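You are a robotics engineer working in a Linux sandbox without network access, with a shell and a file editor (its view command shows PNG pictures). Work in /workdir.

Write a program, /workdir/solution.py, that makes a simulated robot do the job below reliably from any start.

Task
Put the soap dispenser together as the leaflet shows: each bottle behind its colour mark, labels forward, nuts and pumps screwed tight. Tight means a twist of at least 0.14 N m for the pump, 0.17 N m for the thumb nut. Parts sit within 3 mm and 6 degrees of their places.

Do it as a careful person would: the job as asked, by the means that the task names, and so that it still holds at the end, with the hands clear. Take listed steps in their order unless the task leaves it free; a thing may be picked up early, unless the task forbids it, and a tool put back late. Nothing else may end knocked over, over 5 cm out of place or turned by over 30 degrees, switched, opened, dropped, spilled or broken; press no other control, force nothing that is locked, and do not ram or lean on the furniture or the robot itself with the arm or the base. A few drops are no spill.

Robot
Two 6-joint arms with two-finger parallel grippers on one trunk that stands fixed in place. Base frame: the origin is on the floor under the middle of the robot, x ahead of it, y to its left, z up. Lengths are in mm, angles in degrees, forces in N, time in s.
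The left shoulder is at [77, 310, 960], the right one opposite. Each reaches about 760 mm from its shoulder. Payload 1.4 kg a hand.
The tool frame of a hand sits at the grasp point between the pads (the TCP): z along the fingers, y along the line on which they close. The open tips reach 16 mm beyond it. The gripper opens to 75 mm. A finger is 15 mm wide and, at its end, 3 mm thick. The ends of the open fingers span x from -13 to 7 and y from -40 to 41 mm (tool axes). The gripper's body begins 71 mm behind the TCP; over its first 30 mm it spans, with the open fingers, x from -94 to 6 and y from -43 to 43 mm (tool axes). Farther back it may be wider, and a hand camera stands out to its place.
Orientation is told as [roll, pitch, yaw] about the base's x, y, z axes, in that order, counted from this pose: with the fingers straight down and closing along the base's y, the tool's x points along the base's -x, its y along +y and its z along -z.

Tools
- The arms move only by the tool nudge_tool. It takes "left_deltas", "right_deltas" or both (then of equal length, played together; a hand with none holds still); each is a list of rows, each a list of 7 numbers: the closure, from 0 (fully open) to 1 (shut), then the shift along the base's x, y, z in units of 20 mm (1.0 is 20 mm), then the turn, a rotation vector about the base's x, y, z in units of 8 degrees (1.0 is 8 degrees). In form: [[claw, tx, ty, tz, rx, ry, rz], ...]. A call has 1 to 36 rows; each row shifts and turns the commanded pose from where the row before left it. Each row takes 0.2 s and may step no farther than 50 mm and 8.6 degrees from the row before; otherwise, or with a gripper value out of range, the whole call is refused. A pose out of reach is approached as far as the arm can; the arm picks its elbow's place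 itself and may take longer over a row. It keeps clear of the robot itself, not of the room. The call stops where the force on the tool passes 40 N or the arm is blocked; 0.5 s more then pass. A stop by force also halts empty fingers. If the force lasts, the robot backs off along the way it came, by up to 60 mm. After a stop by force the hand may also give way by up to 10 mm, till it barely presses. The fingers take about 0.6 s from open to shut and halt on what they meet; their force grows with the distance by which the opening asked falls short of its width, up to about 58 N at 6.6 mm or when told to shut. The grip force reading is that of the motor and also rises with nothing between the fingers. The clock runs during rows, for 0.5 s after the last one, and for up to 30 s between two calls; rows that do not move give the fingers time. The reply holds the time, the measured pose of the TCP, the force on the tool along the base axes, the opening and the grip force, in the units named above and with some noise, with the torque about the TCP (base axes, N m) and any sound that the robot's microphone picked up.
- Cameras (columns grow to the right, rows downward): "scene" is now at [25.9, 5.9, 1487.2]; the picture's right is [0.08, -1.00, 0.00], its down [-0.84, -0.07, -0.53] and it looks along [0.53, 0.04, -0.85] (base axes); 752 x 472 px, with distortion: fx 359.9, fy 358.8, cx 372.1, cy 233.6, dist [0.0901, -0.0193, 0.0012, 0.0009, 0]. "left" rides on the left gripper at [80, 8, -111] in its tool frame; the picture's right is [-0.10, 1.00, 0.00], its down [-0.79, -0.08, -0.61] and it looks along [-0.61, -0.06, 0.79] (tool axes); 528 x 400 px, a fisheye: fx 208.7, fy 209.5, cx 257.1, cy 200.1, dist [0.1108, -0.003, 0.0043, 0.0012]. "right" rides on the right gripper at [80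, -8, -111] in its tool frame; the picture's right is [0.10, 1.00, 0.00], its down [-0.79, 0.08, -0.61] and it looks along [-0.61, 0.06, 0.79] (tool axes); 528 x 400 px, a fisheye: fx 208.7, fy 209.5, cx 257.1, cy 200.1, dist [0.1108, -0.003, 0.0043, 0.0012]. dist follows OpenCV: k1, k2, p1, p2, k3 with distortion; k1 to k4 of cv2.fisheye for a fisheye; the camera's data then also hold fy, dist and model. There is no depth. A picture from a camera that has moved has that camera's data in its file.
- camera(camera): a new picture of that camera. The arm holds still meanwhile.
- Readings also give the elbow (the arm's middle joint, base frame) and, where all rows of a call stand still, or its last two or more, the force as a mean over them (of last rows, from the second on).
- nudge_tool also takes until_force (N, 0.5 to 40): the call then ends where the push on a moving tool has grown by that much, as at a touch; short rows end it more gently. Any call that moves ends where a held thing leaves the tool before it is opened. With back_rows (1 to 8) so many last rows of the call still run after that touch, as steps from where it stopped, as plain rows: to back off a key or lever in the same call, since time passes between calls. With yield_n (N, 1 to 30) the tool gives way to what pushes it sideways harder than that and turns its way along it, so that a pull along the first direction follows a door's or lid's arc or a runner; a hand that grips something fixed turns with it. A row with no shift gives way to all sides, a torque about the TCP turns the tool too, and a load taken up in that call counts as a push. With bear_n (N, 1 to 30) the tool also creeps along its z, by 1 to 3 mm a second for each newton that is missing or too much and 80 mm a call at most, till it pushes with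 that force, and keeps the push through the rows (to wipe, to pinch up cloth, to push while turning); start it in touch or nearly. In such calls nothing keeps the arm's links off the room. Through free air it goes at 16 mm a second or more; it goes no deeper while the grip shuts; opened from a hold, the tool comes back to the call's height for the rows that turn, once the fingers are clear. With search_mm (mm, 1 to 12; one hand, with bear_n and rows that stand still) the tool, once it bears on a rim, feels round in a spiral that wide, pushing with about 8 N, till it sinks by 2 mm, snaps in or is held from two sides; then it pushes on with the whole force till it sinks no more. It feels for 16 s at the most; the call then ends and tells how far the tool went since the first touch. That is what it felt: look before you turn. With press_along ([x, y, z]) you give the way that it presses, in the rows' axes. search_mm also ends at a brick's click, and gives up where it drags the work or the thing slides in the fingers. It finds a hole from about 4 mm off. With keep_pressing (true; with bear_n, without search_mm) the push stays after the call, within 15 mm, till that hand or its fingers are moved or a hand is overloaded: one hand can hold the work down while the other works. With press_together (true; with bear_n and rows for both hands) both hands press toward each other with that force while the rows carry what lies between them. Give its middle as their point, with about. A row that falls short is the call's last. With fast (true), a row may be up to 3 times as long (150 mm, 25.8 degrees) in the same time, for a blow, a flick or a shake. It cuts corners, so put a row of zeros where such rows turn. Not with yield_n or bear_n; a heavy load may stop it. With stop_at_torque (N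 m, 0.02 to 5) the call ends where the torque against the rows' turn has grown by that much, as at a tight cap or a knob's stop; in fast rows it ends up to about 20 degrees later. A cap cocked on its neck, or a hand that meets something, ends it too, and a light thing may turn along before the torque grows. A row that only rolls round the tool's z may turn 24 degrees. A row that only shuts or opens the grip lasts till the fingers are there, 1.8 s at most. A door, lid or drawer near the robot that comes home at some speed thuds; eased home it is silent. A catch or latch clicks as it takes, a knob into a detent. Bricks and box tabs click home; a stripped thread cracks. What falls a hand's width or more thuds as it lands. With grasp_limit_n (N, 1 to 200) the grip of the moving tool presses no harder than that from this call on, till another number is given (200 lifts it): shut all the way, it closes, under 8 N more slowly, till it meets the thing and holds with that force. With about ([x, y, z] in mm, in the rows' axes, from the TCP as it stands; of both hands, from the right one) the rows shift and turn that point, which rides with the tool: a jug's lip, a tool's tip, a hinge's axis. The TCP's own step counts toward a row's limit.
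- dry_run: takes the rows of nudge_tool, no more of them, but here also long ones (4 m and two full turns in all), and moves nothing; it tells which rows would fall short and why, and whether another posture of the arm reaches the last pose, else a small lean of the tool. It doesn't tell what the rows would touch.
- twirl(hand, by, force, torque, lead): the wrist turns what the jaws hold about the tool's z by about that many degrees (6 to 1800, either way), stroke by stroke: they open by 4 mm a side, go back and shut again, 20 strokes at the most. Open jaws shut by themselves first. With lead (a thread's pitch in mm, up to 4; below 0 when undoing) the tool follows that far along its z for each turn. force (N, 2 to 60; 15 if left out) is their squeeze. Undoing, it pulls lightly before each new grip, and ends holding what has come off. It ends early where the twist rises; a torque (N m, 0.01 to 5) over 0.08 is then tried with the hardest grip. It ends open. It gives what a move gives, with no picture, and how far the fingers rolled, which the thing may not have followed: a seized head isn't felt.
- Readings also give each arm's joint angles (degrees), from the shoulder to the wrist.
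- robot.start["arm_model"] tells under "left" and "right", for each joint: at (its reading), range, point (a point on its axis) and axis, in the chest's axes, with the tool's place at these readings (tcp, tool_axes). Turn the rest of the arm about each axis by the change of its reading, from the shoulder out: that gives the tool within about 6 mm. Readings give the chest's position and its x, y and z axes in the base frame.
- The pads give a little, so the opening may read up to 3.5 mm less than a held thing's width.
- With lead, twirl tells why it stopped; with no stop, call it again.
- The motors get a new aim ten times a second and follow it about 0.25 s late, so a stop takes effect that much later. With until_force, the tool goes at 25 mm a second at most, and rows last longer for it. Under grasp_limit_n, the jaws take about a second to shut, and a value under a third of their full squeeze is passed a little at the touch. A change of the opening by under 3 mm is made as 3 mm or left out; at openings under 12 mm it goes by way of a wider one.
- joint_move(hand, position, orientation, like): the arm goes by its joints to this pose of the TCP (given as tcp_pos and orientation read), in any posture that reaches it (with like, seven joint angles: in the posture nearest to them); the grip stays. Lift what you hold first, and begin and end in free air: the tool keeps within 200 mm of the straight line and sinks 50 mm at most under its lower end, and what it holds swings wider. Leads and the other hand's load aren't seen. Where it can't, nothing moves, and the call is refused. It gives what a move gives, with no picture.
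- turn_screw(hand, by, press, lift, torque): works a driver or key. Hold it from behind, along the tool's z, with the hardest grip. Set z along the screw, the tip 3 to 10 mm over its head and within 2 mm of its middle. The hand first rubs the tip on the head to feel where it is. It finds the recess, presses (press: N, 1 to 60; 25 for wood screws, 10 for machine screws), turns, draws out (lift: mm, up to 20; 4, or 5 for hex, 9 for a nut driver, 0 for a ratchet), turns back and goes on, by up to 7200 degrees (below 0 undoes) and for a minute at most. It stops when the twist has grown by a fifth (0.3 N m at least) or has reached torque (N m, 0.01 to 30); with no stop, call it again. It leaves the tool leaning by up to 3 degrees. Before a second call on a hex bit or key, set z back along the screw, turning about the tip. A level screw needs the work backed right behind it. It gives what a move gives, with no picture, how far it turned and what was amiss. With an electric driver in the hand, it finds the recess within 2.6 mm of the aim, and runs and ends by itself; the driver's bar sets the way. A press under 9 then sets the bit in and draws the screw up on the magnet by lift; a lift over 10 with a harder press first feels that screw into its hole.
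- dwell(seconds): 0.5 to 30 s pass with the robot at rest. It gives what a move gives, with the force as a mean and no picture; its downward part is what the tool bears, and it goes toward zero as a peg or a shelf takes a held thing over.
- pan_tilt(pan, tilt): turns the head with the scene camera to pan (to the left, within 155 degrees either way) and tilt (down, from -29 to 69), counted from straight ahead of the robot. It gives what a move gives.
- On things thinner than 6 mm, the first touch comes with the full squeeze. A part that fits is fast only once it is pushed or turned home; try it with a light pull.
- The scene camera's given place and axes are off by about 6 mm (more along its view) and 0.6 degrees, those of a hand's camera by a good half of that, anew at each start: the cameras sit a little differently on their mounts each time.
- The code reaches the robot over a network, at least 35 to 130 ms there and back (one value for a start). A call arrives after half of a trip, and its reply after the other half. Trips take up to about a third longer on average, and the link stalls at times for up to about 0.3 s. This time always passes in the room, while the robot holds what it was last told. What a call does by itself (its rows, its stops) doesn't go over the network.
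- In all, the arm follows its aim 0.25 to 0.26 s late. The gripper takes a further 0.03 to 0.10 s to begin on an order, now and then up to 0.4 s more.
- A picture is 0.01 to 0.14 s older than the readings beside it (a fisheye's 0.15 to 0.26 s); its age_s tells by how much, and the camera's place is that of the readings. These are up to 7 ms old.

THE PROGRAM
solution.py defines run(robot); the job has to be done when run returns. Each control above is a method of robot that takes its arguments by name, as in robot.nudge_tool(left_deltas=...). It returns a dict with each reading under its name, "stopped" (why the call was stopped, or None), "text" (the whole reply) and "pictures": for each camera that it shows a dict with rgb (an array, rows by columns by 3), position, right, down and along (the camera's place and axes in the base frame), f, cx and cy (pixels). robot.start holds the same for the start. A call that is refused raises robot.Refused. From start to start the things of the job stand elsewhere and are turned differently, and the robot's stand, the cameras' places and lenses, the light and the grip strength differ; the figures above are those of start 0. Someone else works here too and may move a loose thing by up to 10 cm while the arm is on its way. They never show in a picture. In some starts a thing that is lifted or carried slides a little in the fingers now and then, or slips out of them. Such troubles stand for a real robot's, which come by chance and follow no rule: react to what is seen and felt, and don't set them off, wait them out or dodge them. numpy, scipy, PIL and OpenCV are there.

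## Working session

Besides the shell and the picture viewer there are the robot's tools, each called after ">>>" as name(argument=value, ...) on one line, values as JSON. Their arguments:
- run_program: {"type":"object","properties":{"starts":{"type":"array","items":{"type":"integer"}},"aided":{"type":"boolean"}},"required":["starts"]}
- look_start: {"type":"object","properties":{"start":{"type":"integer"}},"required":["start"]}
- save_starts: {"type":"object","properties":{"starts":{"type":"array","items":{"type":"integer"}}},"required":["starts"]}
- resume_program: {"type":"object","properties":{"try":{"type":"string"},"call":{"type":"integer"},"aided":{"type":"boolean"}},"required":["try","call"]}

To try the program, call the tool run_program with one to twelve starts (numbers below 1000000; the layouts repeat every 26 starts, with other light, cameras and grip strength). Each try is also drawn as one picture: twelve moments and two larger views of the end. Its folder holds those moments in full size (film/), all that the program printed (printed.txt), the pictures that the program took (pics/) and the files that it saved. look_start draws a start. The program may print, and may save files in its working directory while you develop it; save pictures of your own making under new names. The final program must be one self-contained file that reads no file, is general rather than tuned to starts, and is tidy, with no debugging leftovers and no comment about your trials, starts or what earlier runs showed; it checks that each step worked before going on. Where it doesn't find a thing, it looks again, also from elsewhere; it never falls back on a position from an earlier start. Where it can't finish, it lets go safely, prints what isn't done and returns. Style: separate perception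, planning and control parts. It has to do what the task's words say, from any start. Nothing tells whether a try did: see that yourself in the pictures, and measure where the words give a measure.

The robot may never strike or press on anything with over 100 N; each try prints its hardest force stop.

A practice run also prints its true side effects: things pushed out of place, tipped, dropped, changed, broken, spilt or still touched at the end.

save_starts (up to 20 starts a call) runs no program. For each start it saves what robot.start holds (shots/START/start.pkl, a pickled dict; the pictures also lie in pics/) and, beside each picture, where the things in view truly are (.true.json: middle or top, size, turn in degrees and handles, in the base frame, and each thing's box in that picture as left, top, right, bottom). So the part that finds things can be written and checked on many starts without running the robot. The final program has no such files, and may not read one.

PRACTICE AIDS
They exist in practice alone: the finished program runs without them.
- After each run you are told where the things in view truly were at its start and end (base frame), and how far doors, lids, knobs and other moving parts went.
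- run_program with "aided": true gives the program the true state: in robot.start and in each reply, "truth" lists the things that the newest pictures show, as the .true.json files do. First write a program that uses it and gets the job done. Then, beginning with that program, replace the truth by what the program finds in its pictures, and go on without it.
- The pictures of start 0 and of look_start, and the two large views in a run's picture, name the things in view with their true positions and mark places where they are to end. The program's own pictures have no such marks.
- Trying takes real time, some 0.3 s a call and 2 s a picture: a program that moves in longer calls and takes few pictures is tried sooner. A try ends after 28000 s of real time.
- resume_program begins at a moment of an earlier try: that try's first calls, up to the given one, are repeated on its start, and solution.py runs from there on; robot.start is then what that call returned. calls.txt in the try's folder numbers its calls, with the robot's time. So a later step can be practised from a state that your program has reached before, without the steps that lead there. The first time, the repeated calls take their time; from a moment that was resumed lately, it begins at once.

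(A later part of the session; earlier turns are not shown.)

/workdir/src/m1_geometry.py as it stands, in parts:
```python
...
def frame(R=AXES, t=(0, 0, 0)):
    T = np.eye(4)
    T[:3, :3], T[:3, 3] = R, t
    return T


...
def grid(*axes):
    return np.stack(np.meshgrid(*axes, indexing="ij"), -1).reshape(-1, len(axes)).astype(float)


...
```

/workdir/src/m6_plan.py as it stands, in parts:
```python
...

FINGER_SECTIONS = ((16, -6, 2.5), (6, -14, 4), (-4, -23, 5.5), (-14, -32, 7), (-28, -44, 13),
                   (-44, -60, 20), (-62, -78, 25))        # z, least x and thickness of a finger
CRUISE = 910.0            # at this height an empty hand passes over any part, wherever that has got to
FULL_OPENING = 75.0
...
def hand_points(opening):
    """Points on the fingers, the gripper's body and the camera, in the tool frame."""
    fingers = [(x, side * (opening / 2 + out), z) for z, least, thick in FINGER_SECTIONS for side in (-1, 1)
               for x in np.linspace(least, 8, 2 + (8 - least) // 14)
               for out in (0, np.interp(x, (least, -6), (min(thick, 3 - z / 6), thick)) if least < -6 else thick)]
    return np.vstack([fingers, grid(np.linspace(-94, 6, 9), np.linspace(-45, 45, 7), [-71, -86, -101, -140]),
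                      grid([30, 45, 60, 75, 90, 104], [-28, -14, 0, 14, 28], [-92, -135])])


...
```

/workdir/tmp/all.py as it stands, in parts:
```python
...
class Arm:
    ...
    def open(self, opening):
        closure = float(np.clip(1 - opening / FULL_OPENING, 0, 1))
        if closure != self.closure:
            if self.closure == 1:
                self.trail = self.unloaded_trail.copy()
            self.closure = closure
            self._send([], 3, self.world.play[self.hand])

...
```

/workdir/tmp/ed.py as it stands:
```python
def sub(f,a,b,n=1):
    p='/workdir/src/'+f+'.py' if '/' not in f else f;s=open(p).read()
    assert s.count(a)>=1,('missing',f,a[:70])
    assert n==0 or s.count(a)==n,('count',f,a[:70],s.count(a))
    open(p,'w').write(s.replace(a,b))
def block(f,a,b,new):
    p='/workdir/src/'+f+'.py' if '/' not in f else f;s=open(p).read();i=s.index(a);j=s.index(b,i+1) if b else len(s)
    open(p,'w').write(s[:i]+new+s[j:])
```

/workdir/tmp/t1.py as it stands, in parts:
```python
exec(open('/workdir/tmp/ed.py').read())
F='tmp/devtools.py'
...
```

```bash
cd /workdir; for s in 34 29; do echo "--- $s"; grep "TROUBLE\|FAILED\|INJECTED\|stray \| plan \|== done\|STOP" runs/036_start$s/trace.txt | grep -v "find_stray\|injected drop" | cut -c1-135 | awk '$1>215' | head -60; done
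```

```text
--- 34
 238   629 TROUBLE in see the first nut is not where it was
 251   667 stray first nut True holder T(-102.8 26.9 120 y20 t137) err(-1.1 -0.4 -2.9 y-0 l11)
 251   667 plan first nut left w 24.0 tilt 10.0 at take 3.35 at place 10.0 rating -4.46 cost 0.0 2s
 287   755 TROUBLE in see the first nut is not where it was
 300   794 stray first nut False  
 307   828 stray first nut False  
 324   888 stray first nut False  
 328   911 stray first nut False  
 337   950 stray first nut False  
 342   972 stray first nut False  
 350  1004 stray first nut False  
 354  1024 stray first nut False  
 354  1024 TROUBLE in locate the first nut is nowhere to be seen
 356  1044 == FAILED screw the first nut on T(61.5 -285.0 16 y128 t0) err(-170.6 306.7 104.0 y0 l0) | holder T(387.0 60.0 798 y6 t0) er
 356  1044 plan second nut right w 24.0 tilt 40.0 at take 40.0 at place 40.0 rating -8.0 cost 0.0 0s
 369  1072 INJECTED second nut 11 19 [500.   -0.6 911.5]
 383  1114 stray second nut False  
 388  1132 stray second nut False  
 405  1189 stray second nut True holder T(107.7 -161.1 16 y167 t0) err(-165.5 182.7 117.3 y-0 l37)
 405  1189 plan second nut NONE 1s
 405  1189 plan second nut left w 24.0 tilt 50.0 at take 14.3 at place 48.44 rating -10.85 cost 84.67 4s
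 432  1267 TROUBLE in line_up something holds the left hand back
 436  1278 STOP nudge_tool stopped in row 23 (left hand): the held thing left the tool; the commanded pose is now the measured one
 436  1278 TROUBLE in travel the left arm was stopped: stopped in row 23 (left hand): the held thing left the tool; the commanded pose 
 449  1322 stray second nut False  
 454  1358 stray second nut False  
 462  1408 stray pan True None T(-121.6 253.5 17 y129 t0) err(-2.6 -7.9 0.5 y1 l0)
 478  1463 stray second nut False  
 482  1478 stray second nut False  
 491  1513 stray second nut False  
 497  1541 stray second nut False  
 506  1588 stray second nut False  
 510  1614 stray second nut False  
 510  1614 TROUBLE in locate the second nut is nowhere to be seen
 524  1663 stray orange bottle False  
 528  1687 stray orange bottle False  
 538  1740 stray plate True None T(45.3 76.0 65 y11 t34) err(-1.4 1.7 -3.4 y0 l34)
 552  1800 stray second nut False  
 557  1815 stray second nut False  
 566  1853 stray second nut False  
 570  1875 stray second nut False  
 578  1913 stray second nut True holder T(132.9 -186.1 16 y-176 t0) err(-132.4 252.3 82.3 y-0 l77)
 578  1913 plan second nut left w 24.0 tilt 40.0 at take 38.05 at place 40.0 rating -21.07 cost 0.0 0s
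 601  1968 TROUBLE in see the second nut is not where it was
 603  1979 == FAILED screw the second nut on T(132.9 -186.1 16 y-176 t0) err(-130.7 251.1 84.0 y-0 l78) | holder T(416.0 119.0 798 y-11
 616  2007 stray orange bottle False  
 620  2018 stray orange bottle False  
 630  2055 stray orange bottle True None T(-10.8 76.3 58 y16 t52) err(3.4 -1.9 -4.5 y-16 l52)
 630  2055 plan first pump right w 29.6 tilt 45.0 at take 45.0 at place 45.0 rating -8.29 cost 0.17 0s
 644  2101 INJECTED first pump 11 21 [512.9  37.4 979.5]
 657  2134 stray second nut False  
 662  2169 stray second nut False  
 673  2214 stray first pump True None T(214.9 104.9 23 y142 t101) err(2.9 0.2 -1.0 y8 l82)
 673  2214 plan first pump left w 29.6 tilt 60.0 at take 39.03 at place 60.0 rating -36.92 cost 2.83 0s
 694  2289 TROUBLE in line_up something holds the left hand back
 711  2330 plan first pump left w 29.6 tilt 60.0 at take 40.9 at place 60.0 rating -38.39 cost 2.83 0s
 722  2356 TROUBLE in grip a finger met something on its way down to the first pump
 735  2392 stray plate True None T(117.9 74.9 31 y2 t14) err(-0.8 0.7 -0.1 y0 l14)
 744  2451 stray first pump True None T(237.3 105.2 27 y163 t106) err(-0.0 0.6 -1.1 y1 l74)
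 753  2509 stray orange bottle True None T(6.7 85.9 30 y170 t100) err(0.7 -1.6 -3.9 y8 l90)
--- 29
 218   609 == done put the lock plate on T(0.1 23.3 105 y-180 t0) err(-0.1 -0.2 0.0 y0 l0) | holder T(337.0 97.0 798 y10 t0) err(-7.2 -
 218   609 plan first nut right w 24.0 tilt 10.0 at take 10.0 at place 10.0 rating -1.5 cost 0.0 1s
 231   641 STOP nudge_tool stopped in row 5 (right hand): the held thing left the tool; the commanded pose is now the measured one
 231   641 TROUBLE in lift the right arm was stopped: stopped in row 5 (right hand): the held thing left the tool; the commanded pose i
 245   678 stray first nut True None T(-62.8 -264.1 16 y117 t0) err(-2.1 0.5 0.5 y-0 l0)
 245   678 plan first nut right w 24.0 tilt 10.0 at take 10.0 at place 10.0 rating -1.5 cost 0.0 1s
 258   713 INJECTED first nut 3 24 [ 321.  -169.1  915.9]
 269   742 stray first nut True None T(-59.5 -262.7 16 y119 t0) err(-1.7 0.6 0.5 y0 l0)
 269   742 plan first nut right w 24.0 tilt 10.0 at take 10.0 at place 10.0 rating -1.5 cost 0.0 1s
 296   805 == done screw the first nut on T(-109.0 21.2 120 y77 t0) err(0.8 0.7 -5.5 y-0 l0) | holder T(337.0 97.0 798 y10 t0) err(-7.1
 296   805 plan second nut left w 24.0 tilt 40.0 at take 40.0 at place 40.0 rating -8.0 cost 0.0 1s
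 310   845 STOP nudge_tool stopped in row 5 (left hand): the held thing left the tool; the commanded pose is now the measured one
 310   845 TROUBLE in lift the left arm was stopped: stopped in row 5 (left hand): the held thing left the tool; the commanded pose is 
 326   886 stray second nut True None T(43.3 -289.9 16 y-145 t0) err(-1.7 -0.6 0.5 y-0 l0)
 326   886 plan second nut right w 24.0 tilt 40.0 at take 40.0 at place 40.0 rating -8.0 cost 0.0 1s
 339   922 INJECTED second nut 10 20 [455.5 -10.4 917.5]
 353   964 stray second nut True None T(83.0 -208.6 16 y-114 t0) err(-1.7 -0.9 0.5 y-0 l0)
 353   964 plan second nut left w 24.0 tilt 40.0 at take 40.0 at place 40.0 rating -8.68 cost 0.0 0s
 378  1032 == done screw the second nut on T(107.7 23.6 120 y-160 t0) err(-0.0 -1.7 -5.5 y-0 l0) | holder T(337.0 97.0 798 y10 t0) err(
 378  1032 plan first pump right w 29.6 tilt 30.0 at take 30.0 at place 30.0 rating -5.89 cost 0.17 0s
 392  1070 INJECTED first pump 12 19 [416.4  76.8 975. ]
 404  1104 stray first pump True None T(97.5 -69.0 21 y76 t101) err(0.9 -6.7 4.0 y21 l80)
 404  1104 plan first pump left w 29.6 tilt 60.0 at take 40.01 at place 60.0 rating -23.52 cost 3.17 1s
 412  1152 TROUBLE in shut_on the fingers did not close on the first pump
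 418  1167 plan first pump left w 29.6 tilt 60.0 at take 40.56 at place 60.0 rating -26.8 cost 3.17 1s
 426  1192 TROUBLE in shut_on the fingers did not close on the first pump
 432  1207 plan first pump left w 29.6 tilt 60.0 at take 40.75 at place 60.0 rating -25.65 cost 3.17 1s
 440  1233 TROUBLE in shut_on the fingers did not close on the first pump
 445  1248 == FAILED screw the first pump on T(95.4 -69.6 22 y76 t101) err(-0.3 -5.7 2.8 y19 l79) | holder T(337.0 97.0 798 y10 t0) err
 445  1248 plan second pump right w 29.6 tilt 30.0 at take 30.0 at place 30.0 rating -4.5 cost 0.5 0s
 460  1279 INJECTED second pump 4 14 [481.1  -8.2 978. ]
 473  1315 stray second pump True None T(126.6 -19.3 18 y93 t101) err(-0.1 -0.9 -0.9 y-10 l81)
 473  1315 plan second pump NONE 0s
 473  1315 plan second pump NONE 1s
 473  1315 TROUBLE in rearrange no hand can get at the second pump
 477  1356 plan second pump NONE 0s
 477  1356 plan second pump NONE 1s
 477  1356 TROUBLE in rearrange no hand can get at the second pump
 478  1356 plan second pump NONE 1s
 478  1356 plan second pump NONE 1s
 478  1356 TROUBLE in rearrange no hand can get at the second pump
 478  1356 == FAILED screw the second pump on T(126.6 -19.3 18 y93 t101) err(-0.6 -0.8 -1.1 y-13 l82) | holder T(337.0 97.0 798 y10 t0)
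 478  1356 plan pan left w 40.0 tilt 0.0 at take 0.0 at place 16.27 rating -2.54 cost 0.0 0s
 491  1386 INJECTED pan 6 44 [300.  546.7 965.9]
 503  1416 stray pan True None T(41.3 458.8 17 y-37 t0) err(2.7 -2.6 0.5 y-1 l0)
 503  1416 plan pan left w 40.0 tilt 0.0 at take 0.0 at place 16.27 rating -2.09 cost 0.0 0s
 534  1503 == done put the drip pan in T(-0.6 -32.4 20 y0 t0) err(-0.4 -0.7 0.4 y-0 l1) | holder T(337.0 97.0 798 y10 t0) err(-7.0 -1.6
```

```bash
cd /workdir; for f in runs/03[3-6]_start*/trace.txt; do grep -h -A1 "find_stray" $f | grep -v "^--" | paste - - | awk -v f=$f '{print substr(f,6,11), $0}' | grep True | sed -E 's/ +/ /g; s/find_stray //; s/[0-9]+s\s+[0-9]+ [0-9]+ stray [a-z ]+True//' ; done | awk '{for(i=1;i<=NF;i++) if($i=="rating") print $(i+1), $0}' | sort -n | cut -c1-140 | head -24
```

```text
0.48 036_start34 753 2509 orange bottle 4 rating 0.48  None T(6.7 85.9 30 y170 t100) err(0.7 -1.6 -3.9 y8 l90)
0.48 036_start34 819 2715 second pump 4 rating 0.48  holder T(-82.7 16.5 50 y-83 t105) err(-4.6 -1.8 -7.3 y174 l75)
0.52 036_start26 348 907 second pump 4 rating 0.52  None T(128.8 -60.4 18 y108 t101) err(-0.9 -0.8 -1.9 y-9 l82)
0.53 036_start34 405 1189 second nut 4 rating 0.53  holder T(107.7 -161.1 16 y167 t0) err(-165.5 182.7 117.3 y-0 l37)
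0.54 034_start52 368 927 second nut 4 rating 0.54  None T(288.6 -36.9 21 y74 t90) err(-3.7 1.7 -9.3 y0 l18)
0.55 036_start29 404 1104 first pump 4 rating 0.55  None T(97.5 -69.0 21 y76 t101) err(0.9 -6.7 4.0 y21 l80)
0.55 036_start29 473 1315 second pump 4 rating 0.55  None T(126.6 -19.3 18 y93 t101) err(-0.1 -0.9 -0.9 y-10 l81)
0.55 036_start34 578 1913 second nut 4 rating 0.55  holder T(132.9 -186.1 16 y-176 t0) err(-132.4 252.3 82.3 y-0 l77)
0.55 036_start34 744 2451 first pump 4 rating 0.55  None T(237.3 105.2 27 y163 t106) err(-0.0 0.6 -1.1 y1 l74)
0.57 034_start52 384 978 second nut 4 rating 0.57  None T(288.6 -36.9 21 y74 t90) err(-5.9 2.2 -5.9 y-0 l32)
0.57 034_start52 405 1041 second nut 4 rating 0.57  None T(283.1 -34.5 21 y126 t90) err(-4.4 -3.4 -2.3 y-0 l12)
0.58 036_start36 204 514 first nut 4 rating 0.58  holder T(34.1 -42.5 24 y-8 t90) err(-2.9 -2.9 0.9 y-0 l41)
0.59 036_start34 251 667 first nut 4 rating 0.59  holder T(-102.8 26.9 120 y20 t137) err(-1.1 -0.4 -2.9 y-0 l11)
0.59 036_start36 226 597 first nut 4 rating 0.59  holder T(34.1 -42.5 24 y-8 t90) err(-0.6 -0.0 -0.7 y-0 l89)
0.6 036_start26 190 472 first nut 4 rating 0.6  None T(10.0 149.5 12 y83 t90) err(-3.1 0.5 0.2 y-0 l90)
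0.6 036_start26 219 561 first nut 4 rating 0.6  None T(-68.5 154.0 12 y-110 t90) err(0.9 0.4 0.2 y-0 l90)
0.6 036_start36 463 1311 second pump 4 rating 0.6  None T(167.9 -308.5 73 y-88 t0) err(-15.1 -1.5 -1.8 y-0 l2)
0.61 033_start29 249 693 orange bottle 4 rating 0.61  None T(-41.9 103.9 29 y126 t90) err(-0.2 -1.5 -1.9 y0 l89)
0.61 036_start27 305 822 first nut 4 rating 0.61  None T(-234.5 118.8 21 y90 t90) err(0.6 2.0 0.2 y0 l90)
0.61 036_start34 1069 3528 second pump 4 rating 0.61  None T(87.2 159.6 27 y-131 t101) err(-4.6 -2.4 -2.6 y-43 l79)
0.61 036_start34 538 1740 plate 4 rating 0.61  None T(45.3 76.0 65 y11 t34) err(-1.4 1.7 -3.4 y0 l34)
0.61 036_start34 793 2629 second pump 4 rating 0.61  None T(78.1 -213.0 32 y-170 t101) err(2.3 1.6 -1.5 y1 l81)
0.62 034_start58 846 1973 third pump 4 rating 0.62  None T(-161.2 223.4 73 y89 t0) err(0.5 0.2 0.1 y0 l1)
0.62 036_start26 379 1020 second pump 4 rating 0.62  None T(347.7 -81.8 27 y-121 t101) err(-0.8 -1.0 0.1 y-8 l80)
```

```bash
cd /workdir; for d in runs/0[23]*_start*; do f=$d/trace.txt; [ -f $f ] || continue; awk -v d=${d:5} '/ take /{n=$4" "$5; k++} /STOP.*left the tool|slipped out/{s=s" ["n" #"k" t="$2"]"} /take .*pump/{p++} END{if(k>0) print d,"takes",k,"pumps",p+0,s}' $f; done | awk '{T+=$3;P+=$5; if(NF>5) print} END{print T,P}' | cut -c1-170
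```

```text
024_start33 takes 2 pumps 0  [white bottle #2 t=231]
027_start40 takes 4 pumps 0  [plate  #4 t=330]
027_start41 takes 3 pumps 0  [orange bottle #3 t=238]
027_start46 takes 2 pumps 0  [white bottle #2 t=197]
027_start50 takes 3 pumps 0  [green bottle #1 t=120] [white bottle #3 t=214]
027_start51 takes 3 pumps 0  [orange bottle #3 t=257]
033_start28 takes 22 pumps 0  [green bottle #4 t=147]
034_start52 takes 23 pumps 0  [first nut #11 t=383]
034_start53 takes 27 pumps 4  [second nut #15 t=758] [second nut #17 t=824]
034_start54 takes 23 pumps 3  [second nut #13 t=680]
034_start56 takes 23 pumps 3  [pan  #21 t=1862]
034_start58 takes 31 pumps 4  [second nut #13 t=672] [second nut #19 t=862]
034_start60 takes 9 pumps 0  [plate  #9 t=286]
034_start61 takes 22 pumps 3  [green bottle #2 t=96]
034_start62 takes 27 pumps 4  [green bottle #3 t=126] [plate  #11 t=365]
036_start29 takes 41 pumps 5  [white bottle #5 t=188] [first nut #17 t=641] [second nut #23 t=845]
036_start31 takes 19 pumps 0  [orange bottle #7 t=270]
036_start34 takes 50 pumps 14  [second nut #21 t=1278]
818 104
```

```bash
cd /workdir; cp -r src tmp/src_old5; cat tmp/fake.py; cat > tmp/ed1.py <<'E'
exec(open('/workdir/tmp/ed.py').read())
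sub('m6_plan','''FINGER_SECTIONS = ((16, -6, 2.5), (6, -14, 4), (-4, -23, 5.5), (-14, -32, 7), (-28, -44, 13),
                   (-44, -60, 20), (-62, -78, 25))        # z, least x and thickness of a finger
''','''FINGER_SECTIONS = ((16, -6, 2.5), (6, -14, 4), (-4, -22, 5.5), (-14, -31, 7), (-21, -38, 10), (-28, -46, 13),
                   (-36, -57, 16), (-44, -70, 20), (-52, -94, 22), (-64, -94, 25))    # z, least x and thickness
CAMERA_CORNERS = ((88, -103), (103, -117), (90, -132), (75, -118))                    # x and z
''')
sub('m6_plan','''                      grid([30, 45, 60, 75, 90, 104], [-28, -14, 0, 14, 28], [-92, -135])])''',
'''                      grid([0, 15, 30, 45, 60], [-10, 10], [-114]),
                      [(x, y, z) for x, z in CAMERA_CORNERS for y in (-20, 0, 20)]])''')
sub('m6_plan','''    """Points on the fingers, the gripper's body and the camera, in the tool frame."""''','''    """Points on the fingers, the gripper's body, the camera's rod and the camera, in the tool frame."""''')
E
python3 tmp/ed1.py
```

```text
exec(open('/workdir/tmp/lib.py').read())
# planning-only harness: perfect arm, no vision
def truth_world(s):
    P=true_poses(truth(s));R={'pump 1':PUMPS[0],'pump 2':PUMPS[1],'pump 3':PUMPS[2],'nut 1':NUTS[0],'nut 2':NUTS[1]}
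    return {R.get(k,k):T for k,T in P.items()}
class Fake:
    Refused=KeyError
    def __init__(s,n): s.start=pickle.load(open(f'/workdir/shots/{n}/start.pkl','rb'));s.t=0;s.pics=0
    def pan_tilt(s,**k): pass
LOG=[];R=None;CUR=[None]
def _send(self,commands,rest,play,**o):
    R.t+=.2*(len(commands)+rest)+.7
    self.reply=dict(self.reply);w=self.reply[self.hand+'_gripper_width']=J.hands.kinds[CUR[0]].width if self.closure==1 else 75*(1-self.closure)
    self.world.arm_moved(self.hand,self.aim.copy(),play,w)
    self.reply[self.hand+'_wrist_torque']=[0,0,.5 if CUR[0] and CUR[0].split()[-1] in THREADS and J.world.parent(CUR[0])=='holder' and J.world.pose(CUR[0],'holder')[2,3]-THREADS[CUR[0].split()[-1]].seat<.9 else .05]
    LOW[0]=min(LOW[0],joint_room(self.aim))
Arm._send=_send;Arm._restate_command=lambda s:0;LOW=[99]
_shut=Hands.shut_on
def shut_on(s,h,n,f): CUR[0]=n;_shut(s,h,n,f)
Hands.shut_on=shut_on
_st=Hands.leave_on_thread
def st(s,h,n,seat,d,a):
    _st(s,h,n,seat,d,a);T=s.world.pose(n,'holder');T[2,3]=THREADS[n.split()[-1]].seat+6.7;s.world.put(n,T,SEATED,'holder')
Hands.leave_on_thread=st
_lg=Hands.let_go
def lg(s,h,n,p,T,sp=SEATED):
    if n in('plate','pan'): T=moved(z=-1)@T
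    _lg(s,h,n,p,T,sp)
Hands.let_go=lg
def see(s,h,*e): R.pics+=1;return [1,2]
Watch.see=see
def survey(s):
    if not s.world.shapes:
        for k,T in P.items(): s.world.put(k,T,spread_on_plane(3,2),None,THINGS[k][0])
        for k in MARKS: s.labels[k]=np.array([5,-5,-5,-5.])
Watch.survey=survey
Job.check=lambda s:s.hands.park(*SIDE)
_cg=choose_grasp
def choose_grasp(W,n,ways,kinds):
    t=time.time();p=_cg(W,n,ways,kinds)
    if not p: LOG.append(n[:2]+n.split()[-1][:2]+':NONE');return p
    k=p.kind;t2=[T@p.square for T in p.way.poses]
    LOG.append('%s:%s%s%d>%d[%d,%d%s]%s'%(n[:2]+n.split()[-1][:2],p.hand[0],'B' if k.width>47 else '',lean(W.pose(n)@p.grasp)+.5,lean(t2[-1])+.5,p.rating,comfort(W,p.hand,t2,hand_points(k.opening),W.solids(n)),' COST' if p.way.cost>30 else '','%.0fs'%(time.time()-t) if time.time()-t>4 else ''));return p
_cs=choose_strokes
def choose_strokes(W,n):
    p=_cs(W,n);LOG.append('(%s%d %d)'%(p.hand[0],p.tilt,p.first-p.last));return p
TRIES=1
for s in map(int,sys.argv[1:] if sys.argv[0].endswith('fake.py') else []):
    R=Fake(s);P=truth_world(s);J=Job(R);LOG.clear();LOW[0]=99;t=time.time();J.run()
    print(s,'sim %d pics %d cpu %d room %.1f'%(R.t,R.pics,time.time()-t,LOW[0]),*LOG,flush=True)
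```

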